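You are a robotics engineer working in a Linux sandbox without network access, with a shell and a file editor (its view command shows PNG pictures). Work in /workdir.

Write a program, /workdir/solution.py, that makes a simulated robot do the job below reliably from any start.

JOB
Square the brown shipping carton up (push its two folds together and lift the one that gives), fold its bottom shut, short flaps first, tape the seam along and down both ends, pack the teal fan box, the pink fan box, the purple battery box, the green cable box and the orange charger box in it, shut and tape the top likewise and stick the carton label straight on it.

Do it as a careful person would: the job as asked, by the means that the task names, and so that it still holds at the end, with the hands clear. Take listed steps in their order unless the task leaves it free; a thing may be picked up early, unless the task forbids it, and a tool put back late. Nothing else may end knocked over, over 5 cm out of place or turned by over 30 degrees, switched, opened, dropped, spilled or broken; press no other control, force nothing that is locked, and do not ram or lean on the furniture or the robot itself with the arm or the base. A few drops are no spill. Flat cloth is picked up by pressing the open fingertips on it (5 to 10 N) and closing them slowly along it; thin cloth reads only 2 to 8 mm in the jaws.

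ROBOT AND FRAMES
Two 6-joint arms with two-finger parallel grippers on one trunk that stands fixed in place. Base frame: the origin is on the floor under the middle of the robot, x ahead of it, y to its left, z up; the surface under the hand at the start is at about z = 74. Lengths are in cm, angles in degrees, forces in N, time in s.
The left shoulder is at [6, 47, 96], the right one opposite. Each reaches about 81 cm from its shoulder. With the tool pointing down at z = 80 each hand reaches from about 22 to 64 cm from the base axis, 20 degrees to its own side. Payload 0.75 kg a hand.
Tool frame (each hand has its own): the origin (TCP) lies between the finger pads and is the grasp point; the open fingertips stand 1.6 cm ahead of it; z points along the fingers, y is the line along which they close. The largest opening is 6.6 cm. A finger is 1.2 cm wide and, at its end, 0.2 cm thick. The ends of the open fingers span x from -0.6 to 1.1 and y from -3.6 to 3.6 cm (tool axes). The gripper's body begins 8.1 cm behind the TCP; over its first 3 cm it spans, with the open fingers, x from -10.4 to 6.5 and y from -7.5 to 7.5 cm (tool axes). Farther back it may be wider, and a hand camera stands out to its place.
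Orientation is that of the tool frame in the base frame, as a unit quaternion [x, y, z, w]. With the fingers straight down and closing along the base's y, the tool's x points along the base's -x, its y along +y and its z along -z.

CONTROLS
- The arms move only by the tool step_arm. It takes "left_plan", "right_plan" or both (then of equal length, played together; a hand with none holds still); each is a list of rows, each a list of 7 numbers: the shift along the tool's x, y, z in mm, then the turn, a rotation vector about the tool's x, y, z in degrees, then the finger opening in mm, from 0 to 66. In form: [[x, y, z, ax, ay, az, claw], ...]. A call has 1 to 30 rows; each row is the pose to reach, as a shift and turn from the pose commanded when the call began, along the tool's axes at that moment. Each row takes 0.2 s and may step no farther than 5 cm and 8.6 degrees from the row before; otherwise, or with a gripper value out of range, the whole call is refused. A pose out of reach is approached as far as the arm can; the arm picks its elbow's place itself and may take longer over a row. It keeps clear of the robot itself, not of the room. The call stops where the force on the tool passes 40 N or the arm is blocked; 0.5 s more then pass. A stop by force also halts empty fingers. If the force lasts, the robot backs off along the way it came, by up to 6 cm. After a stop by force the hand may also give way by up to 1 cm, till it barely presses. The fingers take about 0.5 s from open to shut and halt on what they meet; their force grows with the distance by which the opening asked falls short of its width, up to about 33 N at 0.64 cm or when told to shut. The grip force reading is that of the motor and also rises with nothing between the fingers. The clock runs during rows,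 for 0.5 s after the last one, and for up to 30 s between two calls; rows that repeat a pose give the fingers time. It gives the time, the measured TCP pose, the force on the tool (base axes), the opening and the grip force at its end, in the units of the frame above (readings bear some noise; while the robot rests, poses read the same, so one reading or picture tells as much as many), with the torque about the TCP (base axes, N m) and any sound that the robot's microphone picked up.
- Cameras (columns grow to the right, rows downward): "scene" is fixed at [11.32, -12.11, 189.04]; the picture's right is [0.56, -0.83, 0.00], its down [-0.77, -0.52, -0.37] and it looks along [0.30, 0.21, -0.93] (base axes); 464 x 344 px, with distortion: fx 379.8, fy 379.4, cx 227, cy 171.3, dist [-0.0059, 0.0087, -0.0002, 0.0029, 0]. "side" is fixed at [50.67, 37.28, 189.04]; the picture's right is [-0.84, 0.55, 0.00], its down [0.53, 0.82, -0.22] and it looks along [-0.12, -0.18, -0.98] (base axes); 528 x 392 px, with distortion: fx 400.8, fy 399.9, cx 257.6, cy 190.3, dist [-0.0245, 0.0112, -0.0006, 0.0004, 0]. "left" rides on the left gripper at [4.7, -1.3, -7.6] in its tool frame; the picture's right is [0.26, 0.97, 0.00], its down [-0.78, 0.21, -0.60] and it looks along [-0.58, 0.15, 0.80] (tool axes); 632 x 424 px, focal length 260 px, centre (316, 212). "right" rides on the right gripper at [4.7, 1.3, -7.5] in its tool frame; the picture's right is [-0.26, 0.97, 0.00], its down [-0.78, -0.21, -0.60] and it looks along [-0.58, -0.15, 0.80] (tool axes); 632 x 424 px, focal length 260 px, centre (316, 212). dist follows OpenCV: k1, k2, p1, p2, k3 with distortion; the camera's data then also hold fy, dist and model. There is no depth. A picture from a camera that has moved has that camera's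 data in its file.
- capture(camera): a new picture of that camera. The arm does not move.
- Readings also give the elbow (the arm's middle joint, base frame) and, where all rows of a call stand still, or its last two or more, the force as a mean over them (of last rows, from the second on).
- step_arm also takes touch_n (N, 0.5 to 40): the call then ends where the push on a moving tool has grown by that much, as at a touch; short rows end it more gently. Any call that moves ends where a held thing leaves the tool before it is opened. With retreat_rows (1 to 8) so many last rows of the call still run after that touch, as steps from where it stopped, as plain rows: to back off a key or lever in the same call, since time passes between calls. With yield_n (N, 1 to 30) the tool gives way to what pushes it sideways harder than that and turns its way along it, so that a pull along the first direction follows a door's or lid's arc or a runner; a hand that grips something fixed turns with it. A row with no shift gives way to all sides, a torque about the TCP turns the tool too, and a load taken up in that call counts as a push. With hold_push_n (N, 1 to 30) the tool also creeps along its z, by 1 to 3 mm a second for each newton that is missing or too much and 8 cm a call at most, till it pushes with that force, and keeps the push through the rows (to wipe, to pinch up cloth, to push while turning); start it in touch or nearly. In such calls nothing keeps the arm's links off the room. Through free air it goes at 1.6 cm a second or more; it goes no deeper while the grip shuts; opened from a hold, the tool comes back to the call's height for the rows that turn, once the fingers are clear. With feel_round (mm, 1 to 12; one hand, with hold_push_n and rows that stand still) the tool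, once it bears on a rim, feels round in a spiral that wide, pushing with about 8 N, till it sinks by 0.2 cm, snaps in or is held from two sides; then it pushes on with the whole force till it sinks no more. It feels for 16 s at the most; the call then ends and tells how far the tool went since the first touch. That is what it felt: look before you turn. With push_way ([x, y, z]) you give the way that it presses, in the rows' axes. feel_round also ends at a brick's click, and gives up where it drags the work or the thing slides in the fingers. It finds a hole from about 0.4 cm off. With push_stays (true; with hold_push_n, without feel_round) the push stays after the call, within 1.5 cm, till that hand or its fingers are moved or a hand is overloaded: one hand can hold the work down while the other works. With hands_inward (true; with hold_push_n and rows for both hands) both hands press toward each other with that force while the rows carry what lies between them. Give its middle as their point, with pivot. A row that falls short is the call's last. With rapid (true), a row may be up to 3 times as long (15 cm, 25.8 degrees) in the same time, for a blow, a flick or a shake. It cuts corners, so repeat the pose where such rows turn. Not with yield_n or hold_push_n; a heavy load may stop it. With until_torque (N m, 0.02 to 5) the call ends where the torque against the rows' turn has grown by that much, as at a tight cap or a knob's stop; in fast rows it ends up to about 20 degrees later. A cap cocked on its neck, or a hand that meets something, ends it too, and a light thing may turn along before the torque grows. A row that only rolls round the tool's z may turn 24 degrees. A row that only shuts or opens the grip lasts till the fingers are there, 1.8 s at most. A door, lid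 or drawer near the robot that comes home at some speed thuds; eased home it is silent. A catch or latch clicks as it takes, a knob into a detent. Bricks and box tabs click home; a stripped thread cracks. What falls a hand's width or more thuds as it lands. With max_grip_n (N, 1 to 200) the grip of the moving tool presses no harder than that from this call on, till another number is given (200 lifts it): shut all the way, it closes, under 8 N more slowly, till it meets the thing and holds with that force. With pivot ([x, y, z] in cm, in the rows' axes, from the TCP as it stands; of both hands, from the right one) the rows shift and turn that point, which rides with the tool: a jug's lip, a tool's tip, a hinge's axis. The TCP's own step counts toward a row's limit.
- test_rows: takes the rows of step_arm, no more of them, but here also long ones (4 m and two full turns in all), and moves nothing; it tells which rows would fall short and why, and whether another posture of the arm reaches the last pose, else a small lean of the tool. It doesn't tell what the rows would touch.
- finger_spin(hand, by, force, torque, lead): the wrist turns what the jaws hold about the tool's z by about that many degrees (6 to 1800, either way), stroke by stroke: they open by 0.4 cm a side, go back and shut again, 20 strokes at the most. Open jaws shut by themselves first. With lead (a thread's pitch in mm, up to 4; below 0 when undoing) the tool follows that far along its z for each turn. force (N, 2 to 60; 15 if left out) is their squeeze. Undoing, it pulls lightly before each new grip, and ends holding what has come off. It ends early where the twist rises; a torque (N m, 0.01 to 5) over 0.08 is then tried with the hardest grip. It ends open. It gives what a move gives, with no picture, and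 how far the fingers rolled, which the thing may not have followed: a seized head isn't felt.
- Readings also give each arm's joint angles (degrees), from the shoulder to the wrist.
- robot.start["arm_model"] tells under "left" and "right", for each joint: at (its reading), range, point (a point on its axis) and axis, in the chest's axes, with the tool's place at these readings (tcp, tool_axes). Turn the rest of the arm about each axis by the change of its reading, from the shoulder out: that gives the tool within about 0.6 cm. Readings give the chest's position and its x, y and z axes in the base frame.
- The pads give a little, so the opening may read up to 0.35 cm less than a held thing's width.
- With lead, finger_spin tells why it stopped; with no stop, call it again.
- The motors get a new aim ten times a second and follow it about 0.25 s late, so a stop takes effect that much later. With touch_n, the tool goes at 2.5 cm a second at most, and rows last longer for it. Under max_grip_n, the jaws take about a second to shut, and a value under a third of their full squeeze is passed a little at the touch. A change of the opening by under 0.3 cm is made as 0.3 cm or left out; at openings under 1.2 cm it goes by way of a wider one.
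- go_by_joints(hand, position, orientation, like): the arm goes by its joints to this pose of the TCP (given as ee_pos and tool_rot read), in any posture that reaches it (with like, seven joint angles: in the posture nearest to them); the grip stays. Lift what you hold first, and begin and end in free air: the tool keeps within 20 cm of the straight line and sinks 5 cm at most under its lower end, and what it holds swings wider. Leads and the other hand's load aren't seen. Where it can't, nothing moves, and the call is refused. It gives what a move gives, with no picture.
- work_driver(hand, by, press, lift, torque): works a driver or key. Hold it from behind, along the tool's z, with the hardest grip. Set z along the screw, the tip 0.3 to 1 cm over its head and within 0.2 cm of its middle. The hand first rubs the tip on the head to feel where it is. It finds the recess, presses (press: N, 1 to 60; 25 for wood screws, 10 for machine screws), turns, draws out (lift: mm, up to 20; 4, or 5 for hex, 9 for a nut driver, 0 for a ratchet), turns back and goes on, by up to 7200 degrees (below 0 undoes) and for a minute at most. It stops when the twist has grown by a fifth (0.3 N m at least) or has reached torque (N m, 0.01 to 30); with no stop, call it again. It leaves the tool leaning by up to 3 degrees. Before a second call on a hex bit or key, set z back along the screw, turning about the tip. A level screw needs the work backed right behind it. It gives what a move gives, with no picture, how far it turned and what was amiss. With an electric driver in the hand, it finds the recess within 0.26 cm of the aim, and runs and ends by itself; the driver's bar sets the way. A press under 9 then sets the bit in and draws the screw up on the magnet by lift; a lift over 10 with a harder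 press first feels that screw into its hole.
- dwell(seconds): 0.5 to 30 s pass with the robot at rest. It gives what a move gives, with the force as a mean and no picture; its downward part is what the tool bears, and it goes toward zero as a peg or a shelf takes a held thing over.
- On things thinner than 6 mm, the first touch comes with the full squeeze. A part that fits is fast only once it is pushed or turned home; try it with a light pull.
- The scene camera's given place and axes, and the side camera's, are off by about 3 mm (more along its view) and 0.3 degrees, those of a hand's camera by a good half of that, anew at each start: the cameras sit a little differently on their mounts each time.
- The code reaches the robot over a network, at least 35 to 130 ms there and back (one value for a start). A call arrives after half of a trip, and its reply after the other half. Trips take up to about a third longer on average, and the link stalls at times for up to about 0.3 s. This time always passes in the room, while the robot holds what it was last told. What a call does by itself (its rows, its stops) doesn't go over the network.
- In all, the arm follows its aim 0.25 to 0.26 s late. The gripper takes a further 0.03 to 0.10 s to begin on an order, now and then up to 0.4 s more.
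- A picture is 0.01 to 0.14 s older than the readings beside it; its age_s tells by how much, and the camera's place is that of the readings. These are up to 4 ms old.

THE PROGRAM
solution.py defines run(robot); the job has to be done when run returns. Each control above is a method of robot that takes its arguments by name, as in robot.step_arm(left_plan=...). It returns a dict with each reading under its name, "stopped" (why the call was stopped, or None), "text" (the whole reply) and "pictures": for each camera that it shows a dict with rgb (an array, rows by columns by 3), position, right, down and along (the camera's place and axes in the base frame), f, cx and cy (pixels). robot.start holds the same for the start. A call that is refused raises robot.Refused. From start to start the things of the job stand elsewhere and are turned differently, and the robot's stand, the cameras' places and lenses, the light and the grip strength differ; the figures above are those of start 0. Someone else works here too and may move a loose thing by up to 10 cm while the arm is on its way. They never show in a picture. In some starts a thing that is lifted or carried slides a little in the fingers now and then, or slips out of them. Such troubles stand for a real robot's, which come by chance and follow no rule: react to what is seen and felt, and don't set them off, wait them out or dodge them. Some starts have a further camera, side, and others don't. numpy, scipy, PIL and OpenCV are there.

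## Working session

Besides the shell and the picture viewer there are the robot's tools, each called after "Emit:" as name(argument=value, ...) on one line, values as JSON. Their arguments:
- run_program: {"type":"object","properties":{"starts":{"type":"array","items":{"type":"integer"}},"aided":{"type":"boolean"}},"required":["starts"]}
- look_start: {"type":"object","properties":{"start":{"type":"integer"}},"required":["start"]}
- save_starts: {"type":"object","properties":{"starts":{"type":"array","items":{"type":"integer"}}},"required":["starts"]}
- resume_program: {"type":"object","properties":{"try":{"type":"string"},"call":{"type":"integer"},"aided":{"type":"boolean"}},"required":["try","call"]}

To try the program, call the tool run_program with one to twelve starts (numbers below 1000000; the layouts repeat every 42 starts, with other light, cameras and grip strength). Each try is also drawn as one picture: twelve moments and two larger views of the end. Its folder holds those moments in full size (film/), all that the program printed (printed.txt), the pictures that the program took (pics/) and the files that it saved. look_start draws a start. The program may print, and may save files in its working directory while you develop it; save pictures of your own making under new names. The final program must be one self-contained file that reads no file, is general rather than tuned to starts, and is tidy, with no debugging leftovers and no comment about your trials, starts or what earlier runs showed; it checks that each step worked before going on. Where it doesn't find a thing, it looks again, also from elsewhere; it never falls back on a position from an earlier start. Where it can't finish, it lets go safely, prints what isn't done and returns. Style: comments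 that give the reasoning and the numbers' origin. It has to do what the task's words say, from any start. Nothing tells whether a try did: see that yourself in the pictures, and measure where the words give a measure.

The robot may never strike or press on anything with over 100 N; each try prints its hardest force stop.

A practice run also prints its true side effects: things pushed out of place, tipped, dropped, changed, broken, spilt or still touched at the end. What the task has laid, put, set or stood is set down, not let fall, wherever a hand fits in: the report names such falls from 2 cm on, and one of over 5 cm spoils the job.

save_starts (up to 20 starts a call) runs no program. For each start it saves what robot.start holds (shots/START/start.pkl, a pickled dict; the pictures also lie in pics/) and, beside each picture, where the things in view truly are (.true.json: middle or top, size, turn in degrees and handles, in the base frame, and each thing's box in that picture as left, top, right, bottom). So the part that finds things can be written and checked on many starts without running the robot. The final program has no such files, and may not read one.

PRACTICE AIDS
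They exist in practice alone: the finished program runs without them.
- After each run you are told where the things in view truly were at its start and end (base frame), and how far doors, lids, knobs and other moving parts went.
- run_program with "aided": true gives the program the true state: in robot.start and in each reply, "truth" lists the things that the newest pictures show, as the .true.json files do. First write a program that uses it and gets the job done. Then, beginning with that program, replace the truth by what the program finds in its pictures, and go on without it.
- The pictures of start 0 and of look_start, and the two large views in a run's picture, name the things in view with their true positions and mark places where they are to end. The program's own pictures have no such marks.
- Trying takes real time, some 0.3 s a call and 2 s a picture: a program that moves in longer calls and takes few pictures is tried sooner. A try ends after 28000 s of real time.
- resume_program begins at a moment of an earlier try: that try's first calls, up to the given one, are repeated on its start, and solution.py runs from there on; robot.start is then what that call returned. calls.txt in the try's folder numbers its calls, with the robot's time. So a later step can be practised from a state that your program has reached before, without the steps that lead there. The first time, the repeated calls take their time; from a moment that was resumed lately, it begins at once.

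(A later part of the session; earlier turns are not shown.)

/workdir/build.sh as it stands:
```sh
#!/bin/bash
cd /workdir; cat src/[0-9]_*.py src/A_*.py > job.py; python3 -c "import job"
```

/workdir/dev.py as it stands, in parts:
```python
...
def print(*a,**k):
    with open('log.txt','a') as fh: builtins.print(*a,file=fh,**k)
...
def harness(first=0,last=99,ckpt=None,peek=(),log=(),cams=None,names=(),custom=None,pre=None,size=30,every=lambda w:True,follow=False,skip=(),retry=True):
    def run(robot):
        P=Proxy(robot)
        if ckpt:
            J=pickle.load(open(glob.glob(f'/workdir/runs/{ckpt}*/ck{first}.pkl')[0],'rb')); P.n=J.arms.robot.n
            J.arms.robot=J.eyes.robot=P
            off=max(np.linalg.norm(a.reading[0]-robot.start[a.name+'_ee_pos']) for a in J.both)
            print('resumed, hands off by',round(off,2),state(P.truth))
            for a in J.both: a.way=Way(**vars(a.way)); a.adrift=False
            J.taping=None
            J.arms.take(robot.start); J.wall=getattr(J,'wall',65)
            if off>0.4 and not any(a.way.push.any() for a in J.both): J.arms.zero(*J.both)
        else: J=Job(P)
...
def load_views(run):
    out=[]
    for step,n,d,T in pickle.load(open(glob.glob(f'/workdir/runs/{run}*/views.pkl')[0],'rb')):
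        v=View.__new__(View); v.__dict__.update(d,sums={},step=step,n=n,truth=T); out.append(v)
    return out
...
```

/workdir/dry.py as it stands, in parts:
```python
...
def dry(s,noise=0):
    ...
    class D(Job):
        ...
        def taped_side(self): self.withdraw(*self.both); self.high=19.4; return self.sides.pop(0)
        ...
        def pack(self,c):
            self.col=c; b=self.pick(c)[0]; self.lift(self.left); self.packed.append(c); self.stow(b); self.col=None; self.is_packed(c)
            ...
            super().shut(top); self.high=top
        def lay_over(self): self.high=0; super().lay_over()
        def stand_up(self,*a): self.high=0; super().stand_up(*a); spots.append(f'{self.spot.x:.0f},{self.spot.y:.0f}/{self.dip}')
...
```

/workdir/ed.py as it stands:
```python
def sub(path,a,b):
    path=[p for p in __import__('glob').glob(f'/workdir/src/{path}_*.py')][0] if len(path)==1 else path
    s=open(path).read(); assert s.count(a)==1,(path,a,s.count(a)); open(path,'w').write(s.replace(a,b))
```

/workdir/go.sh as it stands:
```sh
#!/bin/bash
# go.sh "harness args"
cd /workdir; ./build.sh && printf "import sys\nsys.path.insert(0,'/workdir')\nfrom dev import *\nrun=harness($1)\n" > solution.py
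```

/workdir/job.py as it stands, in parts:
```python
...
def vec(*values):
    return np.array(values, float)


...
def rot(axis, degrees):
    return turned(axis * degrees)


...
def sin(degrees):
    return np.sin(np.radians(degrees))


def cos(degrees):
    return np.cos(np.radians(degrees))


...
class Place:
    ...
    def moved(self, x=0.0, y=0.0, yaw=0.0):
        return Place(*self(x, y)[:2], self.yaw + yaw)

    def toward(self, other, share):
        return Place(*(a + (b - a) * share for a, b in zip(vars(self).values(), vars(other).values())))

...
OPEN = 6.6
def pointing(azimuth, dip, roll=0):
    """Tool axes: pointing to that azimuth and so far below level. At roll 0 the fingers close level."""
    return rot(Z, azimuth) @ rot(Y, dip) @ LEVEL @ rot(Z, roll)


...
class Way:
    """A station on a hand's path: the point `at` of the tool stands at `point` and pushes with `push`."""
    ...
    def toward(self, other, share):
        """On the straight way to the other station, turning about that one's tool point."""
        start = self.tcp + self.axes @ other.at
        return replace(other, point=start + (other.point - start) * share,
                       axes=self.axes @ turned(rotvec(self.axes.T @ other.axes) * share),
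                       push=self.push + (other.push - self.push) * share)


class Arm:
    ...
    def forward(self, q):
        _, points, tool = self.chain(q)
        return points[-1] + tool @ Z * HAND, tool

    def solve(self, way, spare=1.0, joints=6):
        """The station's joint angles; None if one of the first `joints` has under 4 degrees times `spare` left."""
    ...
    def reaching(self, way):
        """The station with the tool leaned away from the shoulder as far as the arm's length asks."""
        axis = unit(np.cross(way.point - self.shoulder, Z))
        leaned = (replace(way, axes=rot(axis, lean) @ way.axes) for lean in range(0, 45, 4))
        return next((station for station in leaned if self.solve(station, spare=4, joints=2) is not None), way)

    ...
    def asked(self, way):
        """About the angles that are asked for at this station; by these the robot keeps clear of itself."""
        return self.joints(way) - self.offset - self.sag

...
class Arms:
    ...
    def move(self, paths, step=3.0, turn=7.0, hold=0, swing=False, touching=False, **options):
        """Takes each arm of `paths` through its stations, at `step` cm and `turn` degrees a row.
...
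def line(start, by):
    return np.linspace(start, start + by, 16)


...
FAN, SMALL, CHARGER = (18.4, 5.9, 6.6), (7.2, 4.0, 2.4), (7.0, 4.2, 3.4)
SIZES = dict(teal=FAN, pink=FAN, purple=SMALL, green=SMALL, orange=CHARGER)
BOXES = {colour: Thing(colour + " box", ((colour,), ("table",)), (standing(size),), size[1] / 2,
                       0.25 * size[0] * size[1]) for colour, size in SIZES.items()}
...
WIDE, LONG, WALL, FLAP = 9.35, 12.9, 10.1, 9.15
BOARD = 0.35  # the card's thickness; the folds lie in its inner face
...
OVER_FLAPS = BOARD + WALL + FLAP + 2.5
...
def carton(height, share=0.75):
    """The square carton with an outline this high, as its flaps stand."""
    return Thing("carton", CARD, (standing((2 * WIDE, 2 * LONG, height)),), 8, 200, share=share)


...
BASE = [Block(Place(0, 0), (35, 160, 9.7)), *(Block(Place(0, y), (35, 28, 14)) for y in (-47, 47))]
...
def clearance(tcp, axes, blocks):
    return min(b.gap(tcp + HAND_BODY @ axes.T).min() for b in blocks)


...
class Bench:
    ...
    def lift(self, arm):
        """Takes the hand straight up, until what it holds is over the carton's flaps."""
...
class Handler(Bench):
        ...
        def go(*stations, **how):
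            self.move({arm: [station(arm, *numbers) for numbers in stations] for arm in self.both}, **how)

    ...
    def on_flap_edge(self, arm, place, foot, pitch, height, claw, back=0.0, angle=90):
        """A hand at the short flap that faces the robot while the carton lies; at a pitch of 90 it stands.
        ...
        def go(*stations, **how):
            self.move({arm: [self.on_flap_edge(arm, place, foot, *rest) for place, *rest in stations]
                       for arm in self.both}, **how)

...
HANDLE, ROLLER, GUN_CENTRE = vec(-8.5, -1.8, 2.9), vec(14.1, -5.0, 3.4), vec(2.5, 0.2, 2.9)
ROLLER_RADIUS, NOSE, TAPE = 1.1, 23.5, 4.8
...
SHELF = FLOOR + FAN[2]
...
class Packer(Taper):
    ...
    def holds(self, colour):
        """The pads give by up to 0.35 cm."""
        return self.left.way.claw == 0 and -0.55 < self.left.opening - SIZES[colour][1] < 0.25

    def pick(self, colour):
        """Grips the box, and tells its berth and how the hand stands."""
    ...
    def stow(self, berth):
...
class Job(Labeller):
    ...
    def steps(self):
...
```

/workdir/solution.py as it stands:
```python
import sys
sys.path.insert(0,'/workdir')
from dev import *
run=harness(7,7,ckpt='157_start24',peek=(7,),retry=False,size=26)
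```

Emit:
resume_program(try="157_start24", call=224, aided=true)

```text
start 24: the program ran to its end; ended at 415 s after 63 calls; force stops 0; side effects: none; picture: runs/158_start24/film.png
truly, at the start (base frame, cm): brown shipping carton middle [39.0, 14.0, 74.2], turned -90.0 degrees; teal fan box middle [49.2, 36.1, 77.3], turned -32.0 degrees; brown shipping carton inside top [34.5, 14.0, 83.3], turned -90.0 degrees; pink fan box middle [49.4, 51.7, 77.3], turned 173.0 degrees; purple battery box middle [31.0, 32.2, 75.2], turned 0.0 degrees; green cable box middle [31.0, 39.2, 75.2], turned -3.0 degrees; orange charger box middle [32.6, 52.9, 75.7], turned -156.0 degrees; carton label middle [49.5, -39.0, 81.5], turned -90.0 degrees; brown shipping carton back wall middle [39.0, -4.0, 75.2], turned to 178.0 degrees (shut 90.0, open 0.0); brown shipping carton back bottom flap middle [29.4, -4.0, 75.2], turned to 0.0 degrees (shut 90.0, open 0.0); brown shipping carton back top flap middle [48.6, -4.0, 75.2], turned to 0.0 degrees (shut 90.0, open 0.0); brown shipping carton front bottom flap middle [29.4, 14.0, 74.2], turned to 0.0 degrees (shut 90.0, open 0.0); brown shipping carton left wall middle [39.0, 17.5, 74.9], turned to 2.0 degrees (shut 90.0, open 0.0); brown shipping carton left bottom flap middle [29.8, 17.5, 74.9], turned to 0.0 degrees (shut 90.0, open 0.0); brown shipping carton front top flap middle [48.6, 14.0, 74.2], turned to 0.0 degrees (shut 90.0, open 0.0); brown shipping carton left top flap middle [48.2, 17.5, 74.9], turned to 0.0 degrees (shut 90.0, open 0.0)
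truly, at the end (base frame, cm): brown shipping carton middle [28.8, 3.9, 79.2], turned 90.0 degrees; teal fan box middle [49.2, 36.1, 77.3], turned -32.0 degrees; brown shipping carton inside top [37.9, 4.0, 74.8], turned 90.0 degrees; pink fan box middle [49.4, 51.7, 77.3], turned 173.0 degrees; purple battery box middle [31.0, 32.2, 75.2], turned 0.0 degrees; green cable box middle [31.0, 39.2, 75.2], turned -3.0 degrees; orange charger box middle [32.6, 52.9, 75.7], turned -156.0 degrees; carton label middle [49.5, -39.0, 81.5], turned -90.0 degrees; brown shipping carton right top flap middle [37.9, 16.5, 88.5], turned to -0.1 degrees (shut 90.0, open 0.0); brown shipping carton left top flap middle [38.0, -8.9, 88.5], turned to 0.2 degrees (shut 90.0, open 0.0); brown shipping carton front top flap middle [28.8, 3.9, 88.9], turned to 1.0 degrees (shut 90.0, open 0.0); brown shipping carton right wall middle [37.9, 16.5, 79.2], turned to 91.3 degrees (shut 90.0, open 0.0); brown shipping carton left wall middle [38.0, -8.9, 79.2], turned to 91.3 degrees (shut 90.0, open 0.0); red tape gun middle [40.7, -26.2, 76.9], turned 10.0 degrees; brown shipping carton back top flap middle [47.2, 3.6, 88.9], turned to -1.4 degrees (shut 90.0, open 0.0); brown shipping carton right bottom flap middle [37.8, 11.9, 74.6], turned to 89.9 degrees (shut 90.0, open 0.0)
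truly, parts that move: brown shipping carton back wall turns from 90 (shut) to 0 (open) degrees: 178 at the start, 45 to 178 on the way, 88.7 at the end; brown shipping carton back bottom flap turns from 90 (shut) to 0 (open) degrees: 0 at the start, -1.1 to 90.3 on the way, 90.1 at the end; brown shipping carton back top flap turns from 90 (shut) to 0 (open) degrees: 0 at the start, -1.5 to 3.3 on the way, -1.4 at the end; brown shipping carton front bottom flap turns from 90 (shut) to 0 (open) degrees: 0 at the start, 0 to 90.3 on the way, 90.3 at the end; brown shipping carton left wall turns from 90 (shut) to 0 (open) degrees: 2 at the start, 2 to 135 on the way, 91.3 at the end; brown shipping carton left bottom flap turns from 90 (shut) to 0 (open) degrees: 0 at the start, -0.6 to 110 on the way, 89.9 at the end; brown shipping carton front top flap turns from 90 (shut) to 0 (open) degrees: 0 at the start, -1.9 to 1.8 on the way, 1 at the end; brown shipping carton left top flap turns from 90 (shut) to 0 (open) degrees: 0 at the start, -2.1 to 1.2 on the way, 0.2 at the end
```

```bash
cd /workdir; grep -v "^side" runs/158_start24/log.txt | cut -c1-170 | head -14; for r in runs/15[4567]_*; do echo $(basename $r) $(grep "go:12[89][0-9]" $r/all.txt | sed -n '5,7p' | sed 's/ P\[[^]]*\]//g; s/ s\[[^]]*\]//g; s/ o[0-9.]*//g; s/go:[0-9]*//; s/ p\[[^]]*\]//g; s/#[0-9]*/|/' | cut -c1-80 | sed -n '2,3p'); done
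```

```text
resumed, hands off by 0.04 C[48.0 3.7 88.1]88/90 ftf2
#232 go:1291 L e[0.0 -0.1 -0.0] F[0 0 2] o6.6 R e[-0.0 -0.3 -0.2] F[1 1 2] o6.6 | C[48.0 3.7 88.1]88/90
#235 go:1291 L e[0.0 -0.2 0.1] F[-3 1 3] o6.6 R e[-0.2 -0.0 -0.1] F[-3 -2 3] o6.6 | C[48.0 3.7 88.1]88/90
#238 go:1291 L e[-0.2 -0.1 0.1] F[-4 19 2] o6.6 R e[-0.2 0.1 0.1] F[-1 -19 -3] o6.5 | C[48.0 3.8 88.2]88/90
#241 go:1291 L e[-0.3 -0.0 -0.2] F[3 17 -6] o6.6 R e[-0.2 0.2 -0.4] F[3 -16 -5] o6.5 | C[47.8 3.9 89.0]88/84
#244 go:1291 L e[0.2 0.3 0.0] F[-4 19 1] o6.5 R e[0.0 -0.0 -0.2] F[-3 -21 1] o6.5 | C[37.2 3.9 77.1]90/6
#247 go:1291 L e[0.4 0.2 0.8] F[-3 17 9] o6.6 R e[0.1 0.0 0.2] F[-4 -21 5] o6.6 | C[37.5 4.1 74.7]89/5
#250 go:1291 L e[0.1 0.1 -0.2] F[4 -1 -5] o6.6 R e[0.1 -0.0 -0.4] F[3 2 -4] o6.6 | C[38.1 4.2 74.2]91/0
#253 go:1291 L e[-0.2 0.2 -0.3] F[1 -0 -3] o6.6 R e[-0.0 0.1 -0.0] F[0 0 -2] o6.6 | C[38.1 4.2 74.2]91/0
#261 go:1235 L e[0.0 -0.1 -0.1] F[-0 0 1] o5.0 R e[-0.2 -0.0 -0.0] F[-1 2 2] o5.0 | C[38.1 4.2 74.2]91/0 ftf1
#264 go:1235 L e[0.0 -0.2 -0.0] F[-0 0 2] o5.0 R e[0.2 0.0 0.1] F[-0 0 1] o5.0 | C[38.1 4.2 74.2]91/0 ftf1
#267 go:1235 L e[0.2 0.2 0.2] F[-1 3 3] o5.0 R e[0.1 0.0 -0.1] F[-0 -1 2] o5.0 | C[38.1 4.2 74.2]91/0 ftf1
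#270 stand_up:1241 L e[0.2 -0.0 0.1] F[0 2 2] o0.3 R e[0.0 0.1 -0.1] F[-0 -3 1] o0.2 | C[37.9 4.3 74.2]90/0 ftf1 ltf-2
#273 go:1235 L e[-0.3 -0.4 -0.2] F[-6 4 -1] o0.3 R e[-0.3 -0.1 -0.7] F[-5 -6 -1] o0.2 | C[28.4 3.7 79.9]90/91 btf-1 ltf1 rtf-1
154_start13
154_start30
154_start32
155_start0
155_start17
155_start21
155_start28
155_start29
155_start3
156_start1
156_start10
156_start11 | L e[0.9 0.5 0.5] F[-3 21 5] R e[1.0 -0.3 0.7] F[-3 -21 7] | L e[0.1 -0.1 -0.2] F[4 -1 -4] R e[-0.0 0.2 -0.2] F[3 1 -4]
156_start12 | L e[0.7 0.2 0.8] F[-1 17 9] R e[0.3 -0.1 0.3] F[-3 -20 4] | L e[0.0 0.1 -0.2] F[3 -0 -4] R e[0.1 0.1 -0.2] F[4 2 -5]
156_start14 | L e[0.6 0.2 0.2] F[-3 18 6] R e[0.7 -0.1 0.4] F[-2 -19 8] | L e[0.2 0.0 -0.2] F[4 0 -5] R e[0.2 -0.0 -0.4] F[4 2 -4]
156_start15 | L e[0.4 0.3 0.3] F[-4 21 4] R e[0.7 -0.4 0.6] F[-3 -20 6] | L e[0.1 -0.0 -0.1] F[3 -1 -4] R e[0.2 -0.0 -0.2] F[3 2 -4]
156_start2 | L e[0.6 0.5 0.5] F[-2 18 8] R e[-0.7 0.8 1.0] F[-2 -13 7] | L e[0.1 0.2 -0.3] F[4 -1 -4] R e[-0.3 0.1 -0.1] F[3 2 -5]
156_start5 | L e[0.3 -0.1 1.0] F[-5 18 12] R e[0.3 -0.1 0.4] F[-4 -21 6] | L e[-0.1 0.1 -0.4] F[3 -1 -4] R e[0.2 0.0 -0.3] F[3 2 -4]
156_start6 | L e[0.7 0.3 0.3] F[-2 18 6] R e[0.4 -0.1 0.5] F[-2 -20 6] | L e[0.3 0.1 -0.5] F[3 -1 -4] R e[-0.1 -0.1 -0.5] F[2 2 -4]
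156_start7 | L e[0.5 0.3 0.4] F[-2 18 5] R e[0.8 -0.3 0.7] F[-3 -19 4] | L e[0.1 0.2 -0.2] F[4 -1 -4] R e[0.2 0.0 -0.1] F[4 2 -4]
156_start8 | L e[0.9 0.4 0.8] F[-2 16 9] R e[0.5 -0.3 0.4] F[-3 -21 5] | L e[-0.1 -0.0 -0.1] F[3 -1 -4] R e[-0.1 0.1 -0.2] F[2 2 -4]
156_start9 | L e[0.4 0.1 0.5] F[-1 17 6] R e[0.5 -0.4 0.3] F[-2 -18 4] | L e[-0.0 0.0 -0.3] F[3 0 -4] R e[0.3 -0.3 -0.4] F[3 2 -4]
157_start1 | L e[0.3 0.1 0.2] F[-4 17 6] R e[0.8 -0.2 0.8] F[-2 -19 7] | L e[-0.0 -0.0 -0.3] F[4 -1 -3] R e[0.1 0.0 -0.3] F[3 2 -4]
157_start10 | L e[0.8 0.4 0.4] F[-4 21 5] R e[0.5 -0.2 0.6] F[-3 -20 6] | L e[0.0 -0.2 -0.1] F[4 -1 -4] R e[-0.2 0.2 -0.3] F[3 2 -3]
157_start16
157_start18 | L e[0.3 -0.0 0.4] F[-4 18 4] R e[0.7 -0.3 0.4] F[-2 -19 4] | L e[0.2 -0.0 -0.2] F[4 -1 -4] R e[0.3 -0.1 -0.1] F[4 2 -4]
157_start19 | L e[0.6 0.2 0.6] F[-2 19 8] R e[0.6 0.0 0.7] F[-2 -19 6] | L e[0.0 0.1 -0.3] F[3 -1 -4] R e[-0.0 0.1 -0.3] F[4 2 -4]
157_start20 | L e[0.4 -0.0 0.4] F[-3 18 5] R e[0.5 -0.2 0.5] F[-2 -20 4] | L e[0.1 -0.1 -0.3] F[3 -1 -4] R e[0.2 0.0 -0.1] F[4 2 -4]
157_start22 | L e[0.4 0.2 0.2] F[-3 18 4] R e[0.2 -0.0 0.4] F[-4 -19 4] | L e[0.2 0.2 -0.4] F[4 -1 -5] R e[0.1 0.1 -0.4] F[4 2 -3]
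157_start23 | L e[0.6 0.1 0.7] F[-1 18 7] R e[0.7 -0.2 0.5] F[-2 -20 6] | L e[0.1 0.0 -0.2] F[4 -1 -3] R e[0.1 -0.1 -0.3] F[3 2 -5]
157_start24 | L e[-0.7 -0.8 1.0] F[-5 14 14] R e[0.7 -0.1 1.0] F[-2 -19 10] | L e[0.1 -0.1 0.8] F[2 -1 5] R e[0.0 0.1 -0.4] F[3 2 -5]
157_start25 | L e[0.5 0.2 0.6] F[-3 21 7] R e[0.6 -0.3 0.4] F[-3 -20 4] | L e[0.2 -0.0 -0.2] F[3 -1 -4] R e[0.1 -0.0 -0.2] F[3 2 -4]
157_start26 | L e[0.7 0.1 0.7] F[-2 19 10] R e[0.9 -0.3 0.6] F[-2 -20 7] | L e[-0.0 -0.2 -0.3] F[3 -1 -5] R e[0.3 0.1 -0.3] F[3 2 -4]
157_start8 | L e[0.8 0.5 0.9] F[-1 18 9] R e[0.7 -0.2 0.5] F[-3 -20 6] | L e[-0.0 0.2 -0.2] F[3 -0 -4] R e[0.1 0.2 -0.2] F[4 2 -5]
```

View /workdir/runs/158_start24/peek0.png

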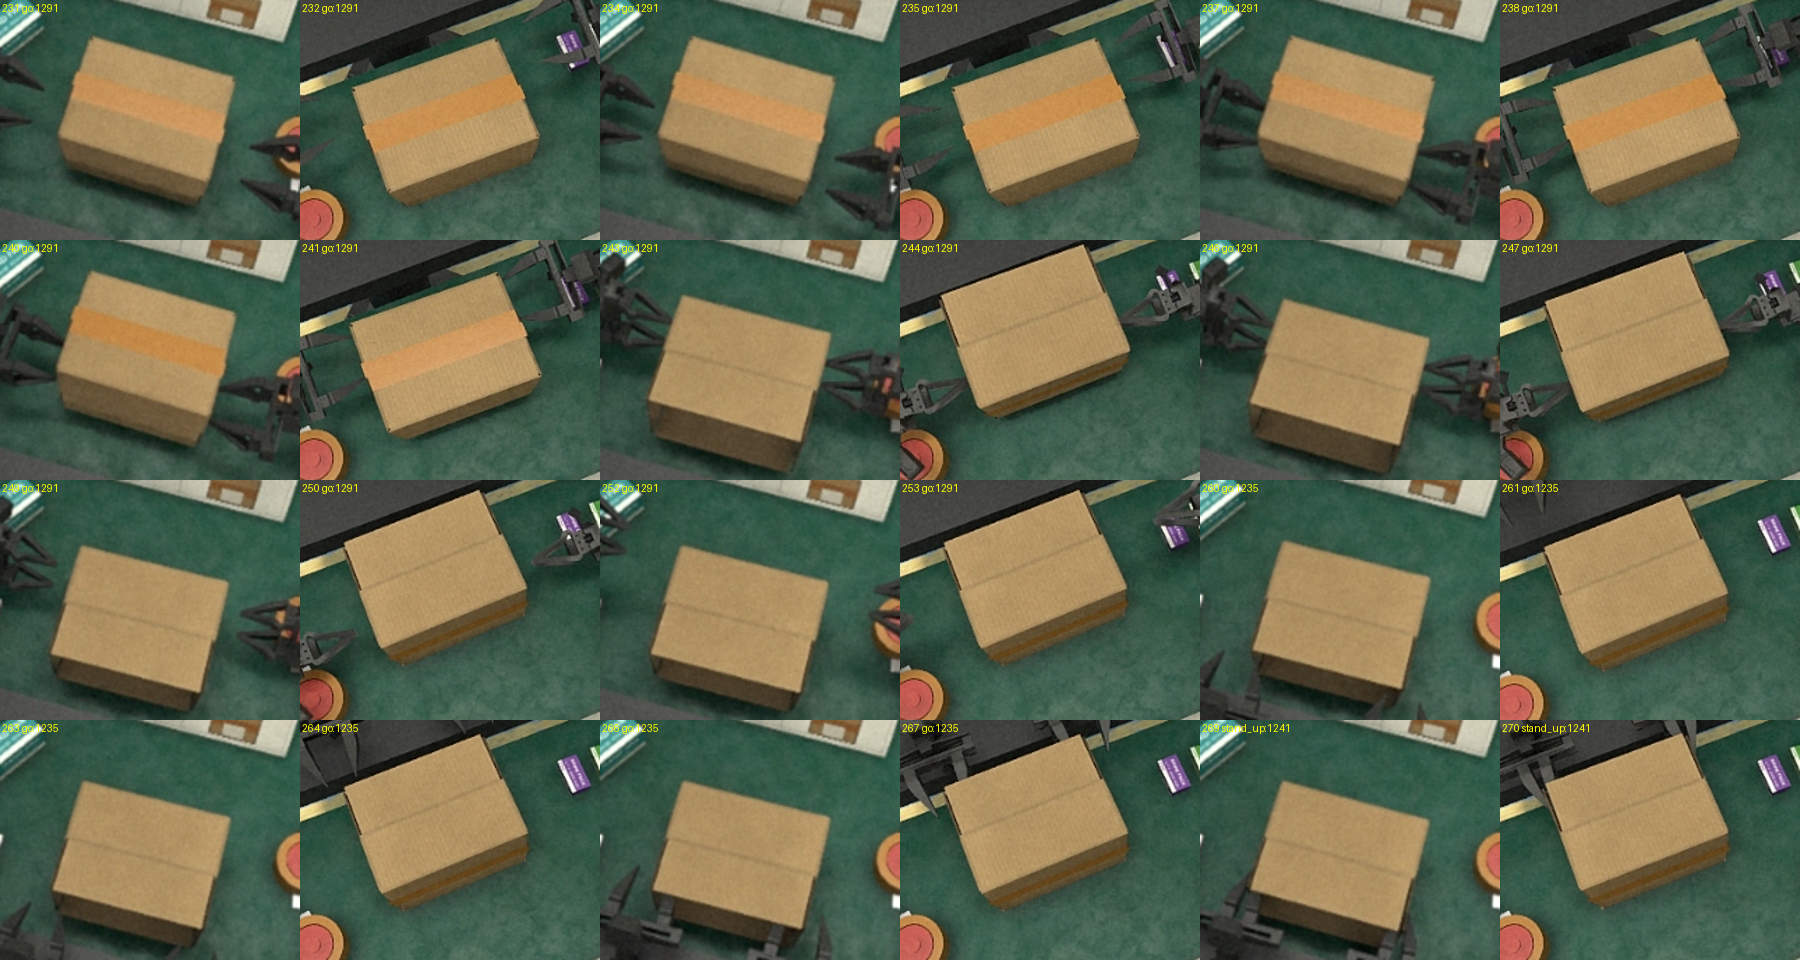

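```bash
cd /workdir; cat > e3.py <<'E'
from ed import sub
sub('5','''        for self.dip in range(3, 16, 2):
            ways = {arm: self.on_flap_edge(arm, self.carton, 0, 0, -0.3, 0, 0, self.angle) for arm in self.both}
            if all(clearance(*arm.forward(arm.asked(way)), BASE) > 0.3 for arm, way in ways.items()):
                return''','''        for self.dip in range(3, 16, 2):
            ways = {arm: self.on_flap_edge(arm, self.carton, 0, 0, -0.3, 0, 0, self.angle) for arm in self.both}
            if all(arm.solve(way) is not None and clearance(*arm.forward(arm.asked(way)), BASE) > 0.3
                   for arm, way in ways.items()):
                return''')
sub('5','''    def lay_over(self):
        """Tips the carton, taped end away from the robot, onto its side; its end walls now bear a squeeze.

        The hands hold it toward its near side, so that they end above the things beside it.
        """
        start, goal = self.carton, self.spot.moved(1)

        def station(arm, pitch, height, out=0.0, push=0.0):
            place = start.toward(goal, min(pitch / 40, 1))
            frame, outward = place.axes @ rot(Y, pitch), place.axes @ Y * arm.side
            middle = place(0, 0, (WALL / 2 + FLAP) * cos(pitch) + WIDE * sin(pitch) + height)
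            return Way(middle + frame @ vec(-5, 0, -1) + outward * (LONG + out),
                       place.axes @ rot(X, 6 * arm.side) @ rot(Y, 0.95 * pitch + 18) @ pointing(-90 * arm.side, 0),
                       OPEN, -push * outward, vec(0, 0, 1.6))
''','''    def lay_over(self, tipped):
        """Lays the carton on its side, taped end away from the robot; its end walls now bear a squeeze.

        The hands hold it toward its near side, so that they end above the things beside it, but with
        the outer fingertip 2 cm inside the wall's edge. `tipped` is 0 if it stands, 90 if it lies askew.
        """
        start, goal = self.carton.moved((FLAP - BOARD) / 2 * sin(tipped)), self.spot.moved(1)

        def station(arm, share, height, out=0.0, push=0.0):
            place, pitch = start.toward(goal, min(2.25 * share, 1)), tipped + (90 - tipped) * share
            frame, outward = place.axes @ rot(Y, pitch), place.axes @ Y * arm.side
            middle = place(0, 0, (WALL / 2 + FLAP) * cos(pitch) + WIDE * sin(pitch) + height)
            return Way(middle + frame @ vec(-4.3, 0, -1) + outward * (LONG + out),
                       place.axes @ rot(X, 6 * arm.side) @ rot(Y, 0.95 * pitch + 18) @ pointing(-90 * arm.side, 0),
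                       6.3, -push * outward, vec(0, 0, 1.6))
''')
sub('5','''        go(*((pitch, 3, 0, 18) for pitch in range(10, 91, 20)), step=2)
        go((90, 0, 0, 18), step=0.8, hold=1)
        go((90, 0, 0.5), (90, 0, 3), step=1.2)
        go((90, 15, 6))
''','''        go(*((share, 3, 0, 18) for share in np.linspace(1 / 9, 1, 5)), step=2)
        go((1, 0, 0, 18), step=0.8, hold=1)
        go((1, 0, 0.5), (1, 0, 3), step=1.2)
        go((1, 15, 6))
''')
sub('5','''            self.lay_over()
        if self.taped_side() == "far":
''','''            self.lay_over(0)
        if self.taped_side() == "far" and (abs(self.carton.yaw) > 6 or self.carton.x < self.spot.x - 6.5):
            self.lay_over(90)
        if self.taped_side() == "far":
''')
sub('7','''        """The hand on the gun's handle, which is raised about the nose; at 50 degrees they are in line."""
        frame = self.gun.axes @ rot(X, self.lean)
        return Way(self.gun(*HANDLE) + NOSE * frame @ vec(1 - cos(raised), 0, sin(raised)),
''','''        """The hand on the gun's handle, which is raised about the nose; at 50 degrees they are in line.

        The nose is drawn back by as much as its upper edge swings out, for the feeder may stand close ahead.
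        """
        frame = self.gun.axes @ rot(X, self.lean)
        return Way(self.gun(*HANDLE) + frame @ (NOSE * vec(1 - cos(raised), 0, sin(raised)) - TAPE * sin(raised) * X),
''')
sub('7','''        """The handle is 2.2 by 2.9 cm."""
        return self.right.way.claw == 0 and 1.8 < self.right.opening < 3.6''','''        """The handle is 2.2 by 2.9 cm, and reads up to a cm more in jaws that are not square to it."""
        return self.right.way.claw == 0 and 1.8 < self.right.opening < 4.1''')
sub('8','''        """The pads give by up to 0.35 cm."""
        return self.left.way.claw == 0 and -0.55 < self.left.opening - SIZES[colour][1] < 0.25
''','''        """The pads give by up to 0.35 cm. The charger box fits in as well if it has fallen on its side."""
        width = SIZES[colour][1]
        return self.left.way.claw == 0 and (CHARGER[2] if colour == "orange" else width) - 0.55 < self.left.opening < width + 0.25
''')
sub('8','''    def is_packed(self, colour):''','''    def spread_fans(self):
        """Opens the fingertips between the fans, which leaves them against the walls and room for the charger box."""
        def station(height, claw):
            return Way(self.carton(0, 2, height), self.carton.axes @ pointing(-90, 90), claw)

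        self.move({self.left: self.left.reaching(station(OVER_FLAPS, 0))}, swing=True)
        self.move({self.left: station(SHELF + 2, 0)}, step=2)
        self.move({self.left: [station(SHELF - 1, claw) for claw in (0, 0, 1.5, 3, 4, 4.6, 5.2, 5.2, 5.2, 3.5, 3.5)]},
                  step=1, touching=True)
        self.move({self.left: [station(SHELF + 2, 3.5), self.left.reaching(station(OVER_FLAPS, 3.5))]})

    def is_packed(self, colour):''')
sub('8','''        left = self.left
        for _ in range(6):
            try:
                if not self.holds(colour):
                    berth, grip = self.pick(colour)
                self.lift(left)
                self.stow(berth)
            except Trouble as trouble:
                print(f"While packing the {colour} box, {trouble}.")
                self.lift(left)
            if not self.holds(colour) and self.is_packed(colour):
                del self.boxes[colour]
                return
''','''        left = self.left
        for _ in range(6):
            try:
                if not self.holds(colour):
                    berth = None
                    berth, grip = self.pick(colour)
                self.lift(left)
                self.stow(berth)
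            except Trouble as trouble:
                print(f"While packing the {colour} box, {trouble}.")
                self.lift(left)
            if berth and not self.holds(colour) and self.is_packed(colour):
                del self.boxes[colour]
                return
''')
sub('A','''                *((f"packing the {colour} box", lambda colour=colour: self.pack(colour)) for colour in BOXES),
''','''                *packing[:2],
                ("making room between the fans", self.spread_fans),
                *packing[2:],
''')
sub('A','''    def steps(self):
''','''    def steps(self):
        packing = [(f"packing the {colour} box", lambda colour=colour: self.pack(colour)) for colour in BOXES]
''')
E
python3 e3.py; sed -i 's/def lay_over(self): self.high=0; super().lay_over()/def lay_over(self,t): self.high=0; super().lay_over(t)/; s/self.sides=\[.up.,.far.,.down.\]/self.sides=["up","far","far","down"]/' dry.py; ./build.sh; N=1 python3 dry.py 10 24 16 3 | tail -30 | cut -c1-150
```

```text
10
   ['(array([40.3,  6.7, -3. ]), 0, np.float64(4.2))', '(array([40.3,  6.7, -3. ]), 0, np.float64(0.0))', '34,4/3', '38,4/3']
24
   ['(array([39.1,  4.9, -0.2]), -1.5, np.float64(0.0))', '34,4/5', '38,4/3']
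16
   ['(array([36. ,  5.7, -4.8]), 0, np.float64(4.4))', '(array([36. ,  5.7, -4.8]), 0, np.float64(0.0))', '34,4/5', '38,4/3']
3
   ['(array([38.7,  4.8, -0.3]), -1.5, np.float64(1.2))', '34,4/5', '38,4/3']
carton l withdraw:885<find_carton:87 4 24:-0.4 3:-0.2 10:-0.2 16:-0.1
carton r withdraw:885<find_carton:87 4 24:-0.5 10:-0.2 16:-0.2 3:-0.1
gun-table r take_gun:1583 4 3:-0.2 10:-0.2 16:-0.2 24:-0.2
orange l prise:1105 1 16:-0.3
orange l prise:1123 1 16:-0.6
orange l open_up:1136 1 16:-0.3
purple l prise:1105 1 3:-0.4
purple l prise:1123 1 3:-0.2
purple l open_up:1136 1 3:-0.2
purple l open_up:1141 1 3:0.1
```

```bash
cd /workdir; for r in runs/157_*; do echo $(basename $r) $(grep -E "^== (7|8|9|10|11|12) " $r/log.txt | sed 's/.*carton \([0-9.-]*\) \([0-9.-]*\) \([0-9-]*\) | C\[\([0-9.]*\) \([0-9.-]*\) [0-9.]*\]\([0-9-]*\)\/\([0-9]*\).*/\1 \2 \3 \4 \5 \6 \7/' | awk '{a=($6-90)*3.1416/180; printf "(%.1f %.1f %d t%d) ", $1-($4+9.175*cos(a)), $2-($5+9.175*sin(a)), $3-($6-90), $7-90}'); done
```

```text
157_start1 (-0.1 -0.7 -2 t0) (0.0 -0.5 -2 t0) (0.1 -0.5 -2 t0) (0.0 -0.5 -1 t0) (0.1 -0.6 -2 t0) (0.0 -0.5 -1 t0)
157_start10 (-0.4 -0.1 0 t2) (-0.3 0.3 0 t2) (-0.2 0.2 0 t2) (-0.2 0.2 0 t2) (-0.2 0.2 0 t2) (-0.3 0.2 0 t0)
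157_start16 (-0.1 0.0 0 t0) (-0.1 0.1 0 t0) (0.1 0.0 0 t0) (-0.1 0.0 0 t0) (0.0 0.0 0 t0) (0.0 0.0 0 t0)
157_start18 (0.1 0.0 -1 t0) (0.0 0.2 -1 t0) (0.2 0.2 0 t0) (0.1 0.2 -1 t0) (0.1 0.2 -1 t0) (0.3 0.0 -1 t0)
157_start19 (-0.4 0.5 1 t0) (-0.4 0.7 1 t0) (-0.4 0.6 1 t0) (-0.4 0.6 1 t0) (-0.4 0.6 1 t0) (-0.2 0.4 0 t0)
157_start20 (0.0 0.1 0 t0) (0.2 0.4 0 t0) (0.2 0.4 -1 t0) (0.1 0.4 -1 t0) (0.1 0.4 -1 t0) (0.3 0.4 -1 t0)
157_start22 (-0.3 0.2 0 t0) (-0.2 0.4 0 t0) (0.3 0.3 0 t0) (-0.3 0.4 0 t0) (-0.3 0.4 0 t0) (-0.6 0.4 1 t0)
157_start23 (0.2 0.1 0 t0) (0.1 0.3 0 t0) (0.3 0.3 0 t0) (0.3 0.3 0 t0) (0.3 0.3 0 t0) (0.3 0.2 0 t0)
157_start24
157_start25 (0.4 -0.2 0 t0) (0.4 0.0 0 t0) (0.4 0.0 0 t0) (0.4 0.0 0 t0) (0.4 0.0 0 t0) (0.6 0.0 0 t0)
157_start26 (0.2 -0.3 -1 t0) (0.3 -0.1 -1 t0) (0.4 -0.1 -1 t0) (0.2 -0.1 -1 t0) (0.3 -0.1 -1 t0) (0.5 -0.3 -1 t0)
157_start8 (-0.1 -0.5 -1 t0) (-0.1 -0.3 -1 t0) (-0.1 -0.3 -1 t0) (-0.1 -0.3 -1 t0) (-0.1 -0.3 -1 t0) (0.1 -0.5 -1 t0)
```

```bash
cd /workdir; sed -i "s#glob.glob(f'/workdir/runs/{run}\*/views.pkl')#glob.glob(f'/workdir/runs/{run}/views.pkl')#; s#runs/{ckpt}\*/ck#runs/{ckpt}/ck#" dev.py; ./go.sh "0,18,names=('label','gun')"
```

```text
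(no output)
```

Emit:
run_program(starts=[10,27,31,33,34,35,36,37,38,39,40,41], aided=true)

```text
start 10: the program ran to its end; ended at 902 s after 566 calls; force stops 0; side effects: none; picture: runs/159_start10/film.png
truly, at the start (base frame, cm): brown shipping carton middle [42.1, 15.3, 74.2], turned -102.0 degrees; teal fan box middle [60.5, 32.5, 77.3], turned -179.0 degrees; brown shipping carton inside top [37.7, 16.2, 83.3], turned -102.0 degrees; pink fan box middle [54.7, 42.5, 77.3], turned 11.0 degrees; purple battery box middle [25.0, 44.3, 75.2], turned -85.0 degrees; green cable box middle [33.1, 40.9, 75.2], turned -138.0 degrees; orange charger box middle [46.0, 54.2, 75.7], turned 175.0 degrees; carton label middle [62.3, -29.8, 81.5], turned -93.0 degrees; brown shipping carton back wall middle [38.4, -2.3, 75.2], turned to 178.0 degrees (shut 90.0, open 0.0); brown shipping carton back bottom flap middle [28.9, -0.4, 75.2], turned to 0.0 degrees (shut 90.0, open 0.0); brown shipping carton right wall middle [37.6, -5.8, 74.5], turned to 2.0 degrees (shut 90.0, open 0.0); brown shipping carton right bottom flap middle [28.6, -3.9, 74.5], turned to -0.0 degrees (shut 90.0, open 0.0); brown shipping carton back top flap middle [47.8, -4.3, 75.2], turned to 0.0 degrees (shut 90.0, open 0.0); brown shipping carton right top flap middle [46.7, -7.7, 74.5], turned to -0.0 degrees (shut 90.0, open 0.0); brown shipping carton front bottom flap middle [32.6, 17.2, 74.2], turned to 0.0 degrees (shut 90.0, open 0.0); brown shipping carton left wall middle [42.8, 18.7, 74.9], turned to 2.0 degrees (shut 90.0, open 0.0)
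truly, at the end (base frame, cm): brown shipping carton middle [51.8, 2.1, 79.2], turned -93.0 degrees; carton label middle [47.2, 2.7, 84.6], turned -3.0 degrees; brown shipping carton right top flap middle [42.4, -5.2, 83.9], turned to 90.0 degrees (shut 90.0, open 0.0); brown shipping carton left top flap middle [43.0, 11.0, 83.9], turned to 90.0 degrees (shut 90.0, open 0.0); brown shipping carton right wall middle [42.0, -9.7, 79.2], turned to 92.0 degrees (shut 90.0, open 0.0); brown shipping carton back top flap middle [38.1, 3.5, 84.3], turned to 90.1 degrees (shut 90.0, open 0.0); brown shipping carton left wall middle [43.4, 15.6, 79.2], turned to 92.0 degrees (shut 90.0, open 0.0); red tape gun middle [40.8, -30.0, 76.9], turned 21.0 degrees; brown shipping carton front top flap middle [47.3, 2.4, 84.3], turned to 90.2 degrees (shut 90.0, open 0.0); brown shipping carton back wall middle [33.5, 3.7, 79.2], turned to 88.0 degrees (shut 90.0, open 0.0)
truly, parts that move: brown shipping carton back wall turns from 90 (shut) to 0 (open) degrees: 178 at the start, 45 to 178 on the way, 88 at the end; brown shipping carton back bottom flap turns from 90 (shut) to 0 (open) degrees: 0 at the start, -0.1 to 90.3 on the way, 90 at the end; brown shipping carton right wall turns from 90 (shut) to 0 (open) degrees: 2 at the start, 2 to 135 on the way, 92 at the end; brown shipping carton right bottom flap turns from 90 (shut) to 0 (open) degrees: -0 at the start, -0.2 to 110.5 on the way, 89.8 at the end; brown shipping carton back top flap turns from 90 (shut) to 0 (open) degrees: 0 at the start, -17.7 to 90.3 on the way, 90.1 at the end; brown shipping carton right top flap turns from 90 (shut) to 0 (open) degrees: -0 at the start, -0.1 to 105.9 on the way, 90 at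 the end; brown shipping carton front bottom flap turns from 90 (shut) to 0 (open) degrees: 0 at the start, 0 to 90.3 on the way, 90 at the end; brown shipping carton left wall turns from 90 (shut) to 0 (open) degrees: 2 at the start, 2 to 135 on the way, 92 at the end

start 27: the program ran to its end; ended at 946 s after 584 calls; force stops 0; side effects: none; picture: runs/159_start27/film.png
truly, at the start (base frame, cm): brown shipping carton middle [30.3, 17.1, 74.2], turned -84.0 degrees; teal fan box middle [44.7, 38.5, 77.3], turned -170.0 degrees; brown shipping carton inside top [25.9, 16.7, 83.3], turned -84.0 degrees; pink fan box middle [57.0, 53.5, 77.3], turned 41.0 degrees; purple battery box middle [26.7, 35.9, 75.2], turned 138.0 degrees; green cable box middle [30.1, 45.7, 75.2], turned -101.0 degrees; orange charger box middle [39.1, 56.1, 75.7], turned 172.0 degrees; carton label middle [42.3, -39.1, 81.5], turned -105.0 degrees; brown shipping carton back wall middle [32.2, -0.8, 75.2], turned to 178.0 degrees (shut 90.0, open 0.0); brown shipping carton back bottom flap middle [22.6, -1.8, 75.2], turned to 0.0 degrees (shut 90.0, open 0.0); brown shipping carton right wall middle [32.5, -4.3, 74.5], turned to 2.0 degrees (shut 90.0, open 0.0); brown shipping carton right bottom flap middle [23.3, -5.2, 74.5], turned to -0.0 degrees (shut 90.0, open 0.0); brown shipping carton back top flap middle [41.8, 0.2, 75.2], turned to 0.0 degrees (shut 90.0, open 0.0); brown shipping carton front bottom flap middle [20.7, 16.1, 74.2], turned to 0.0 degrees (shut 90.0, open 0.0); brown shipping carton left wall middle [30.0, 20.6, 74.9], turned to 2.0 degrees (shut 90.0, open 0.0); brown shipping carton left bottom flap middle [20.8, 19.7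, 74.9], turned to 0.0 degrees (shut 90.0, open 0.0)
truly, at the end (base frame, cm): brown shipping carton middle [51.6, 2.6, 79.2], turned -96.0 degrees; carton label middle [46.9, 3.4, 84.5], turned -6.0 degrees; brown shipping carton right top flap middle [41.8, -4.3, 83.9], turned to 89.8 degrees (shut 90.0, open 0.0); brown shipping carton left top flap middle [43.1, 11.9, 83.9], turned to 89.8 degrees (shut 90.0, open 0.0); brown shipping carton right wall middle [41.2, -8.9, 79.2], turned to 91.6 degrees (shut 90.0, open 0.0); brown shipping carton left wall middle [43.7, 16.4, 79.2], turned to 91.6 degrees (shut 90.0, open 0.0); brown shipping carton back top flap middle [37.9, 4.5, 84.3], turned to 90.0 degrees (shut 90.0, open 0.0); red tape gun middle [44.0, -21.4, 76.9], turned 17.0 degrees; brown shipping carton back wall middle [33.3, 4.9, 79.2], turned to 88.4 degrees (shut 90.0, open 0.0); brown shipping carton front top flap middle [47.0, 3.1, 84.3], turned to 90.1 degrees (shut 90.0, open 0.0); label feeder middle [44.8, -39.7, 77.7], turned -105.0 degrees
truly, parts that move: brown shipping carton back wall turns from 90 (shut) to 0 (open) degrees: 178 at the start, 45 to 178 on the way, 88.4 at the end; brown shipping carton back bottom flap turns from 90 (shut) to 0 (open) degrees: 0 at the start, -0.9 to 90.3 on the way, 90 at the end; brown shipping carton right wall turns from 90 (shut) to 0 (open) degrees: 2 at the start, 2 to 135 on the way, 91.6 at the end; brown shipping carton right bottom flap turns from 90 (shut) to 0 (open) degrees: -0 at the start, -2.2 to 110.8 on the way, 89.7 at the end; brown shipping carton back top flap turns from 90 (shut) to 0 (open) degrees: 0 at the start, -16 to 90.3 on the way, 90 at the end; brown shipping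 carton front bottom flap turns from 90 (shut) to 0 (open) degrees: 0 at the start, -1.5 to 90.3 on the way, 90 at the end; brown shipping carton left wall turns from 90 (shut) to 0 (open) degrees: 2 at the start, 2 to 135 on the way, 91.6 at the end; brown shipping carton left bottom flap turns from 90 (shut) to 0 (open) degrees: 0 at the start, -2 to 109.7 on the way, 89.8 at the end

start 31: the program ran to its end; ended at 903 s after 580 calls; force stops 0; side effects: none; picture: runs/159_start31/film.png
truly, at the start (base frame, cm): brown shipping carton middle [40.7, 12.4, 74.2], turned -98.0 degrees; teal fan box middle [57.5, 32.9, 77.3], turned -4.0 degrees; brown shipping carton inside top [36.3, 13.1, 83.3], turned -98.0 degrees; pink fan box middle [53.5, 43.2, 77.3], turned 4.0 degrees; purple battery box middle [37.8, 35.9, 75.2], turned 160.0 degrees; green cable box middle [61.3, 51.8, 75.2], turned -172.0 degrees; orange charger box middle [38.7, 53.7, 75.7], turned 56.0 degrees; carton label middle [49.8, -43.4, 81.5], turned -101.0 degrees; brown shipping carton back bottom flap middle [28.6, -4.0, 75.2], turned to 0.0 degrees (shut 90.0, open 0.0); brown shipping carton back wall middle [38.1, -5.4, 75.2], turned to 178.0 degrees (shut 90.0, open 0.0); brown shipping carton front bottom flap middle [31.2, 13.8, 74.2], turned to 0.0 degrees (shut 90.0, open 0.0); brown shipping carton left bottom flap middle [32.1, 17.2, 74.9], turned to 0.0 degrees (shut 90.0, open 0.0); brown shipping carton back top flap middle [47.7, -6.8, 75.2], turned to 0.0 degrees (shut 90.0, open 0.0); brown shipping carton left wall middle [41.2, 15.9, 74.9], turned to 2.0 degrees (shut 90.0, open 0.0); brown shipping carton front top flap middle [50.3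, 11.0, 74.2], turned to 0.0 degrees (shut 90.0, open 0.0); brown shipping carton left top flap middle [50.4, 14.6, 74.9], turned to 0.0 degrees (shut 90.0, open 0.0)
truly, at the end (base frame, cm): brown shipping carton middle [51.8, 5.4, 79.2], turned -89.0 degrees; carton label middle [46.8, 5.4, 84.5], turned 1.0 degrees; brown shipping carton left top flap middle [42.5, 13.4, 83.9], turned to 89.8 degrees (shut 90.0, open 0.0); brown shipping carton right top flap middle [42.7, -2.8, 83.9], turned to 89.8 degrees (shut 90.0, open 0.0); brown shipping carton left wall middle [42.4, 18.0, 79.2], turned to 90.3 degrees (shut 90.0, open 0.0); brown shipping carton back top flap middle [38.0, 5.3, 84.3], turned to 90.0 degrees (shut 90.0, open 0.0); brown shipping carton right wall middle [42.8, -7.4, 79.2], turned to 90.3 degrees (shut 90.0, open 0.0); brown shipping carton back wall middle [33.4, 5.2, 79.2], turned to 89.7 degrees (shut 90.0, open 0.0); brown shipping carton front top flap middle [47.2, 5.3, 84.3], turned to 90.1 degrees (shut 90.0, open 0.0); red tape gun middle [51.6, -25.4, 76.9], turned -2.0 degrees
truly, parts that move: brown shipping carton back bottom flap turns from 90 (shut) to 0 (open) degrees: 0 at the start, -0.5 to 90.3 on the way, 90 at the end; brown shipping carton back wall turns from 90 (shut) to 0 (open) degrees: 178 at the start, 45 to 178 on the way, 89.7 at the end; brown shipping carton front bottom flap turns from 90 (shut) to 0 (open) degrees: 0 at the start, 0 to 90.3 on the way, 90 at the end; brown shipping carton left bottom flap turns from 90 (shut) to 0 (open) degrees: 0 at the start, -0.5 to 109.8 on the way, 89.8 at the end; brown shipping carton back top flap turns from 90 (shut) to 0 (open) degrees: 0 at the start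, -17.6 to 90.3 on the way, 90 at the end; brown shipping carton left wall turns from 90 (shut) to 0 (open) degrees: 2 at the start, 2 to 135 on the way, 90.3 at the end; brown shipping carton front top flap turns from 90 (shut) to 0 (open) degrees: 0 at the start, -16.7 to 90.3 on the way, 90.1 at the end; brown shipping carton left top flap turns from 90 (shut) to 0 (open) degrees: 0 at the start, -1.6 to 105.9 on the way, 89.8 at the end

start 33: the program ran to its end; ended at 888 s after 568 calls; force stops 0; side effects: none; picture: runs/159_start33/film.png
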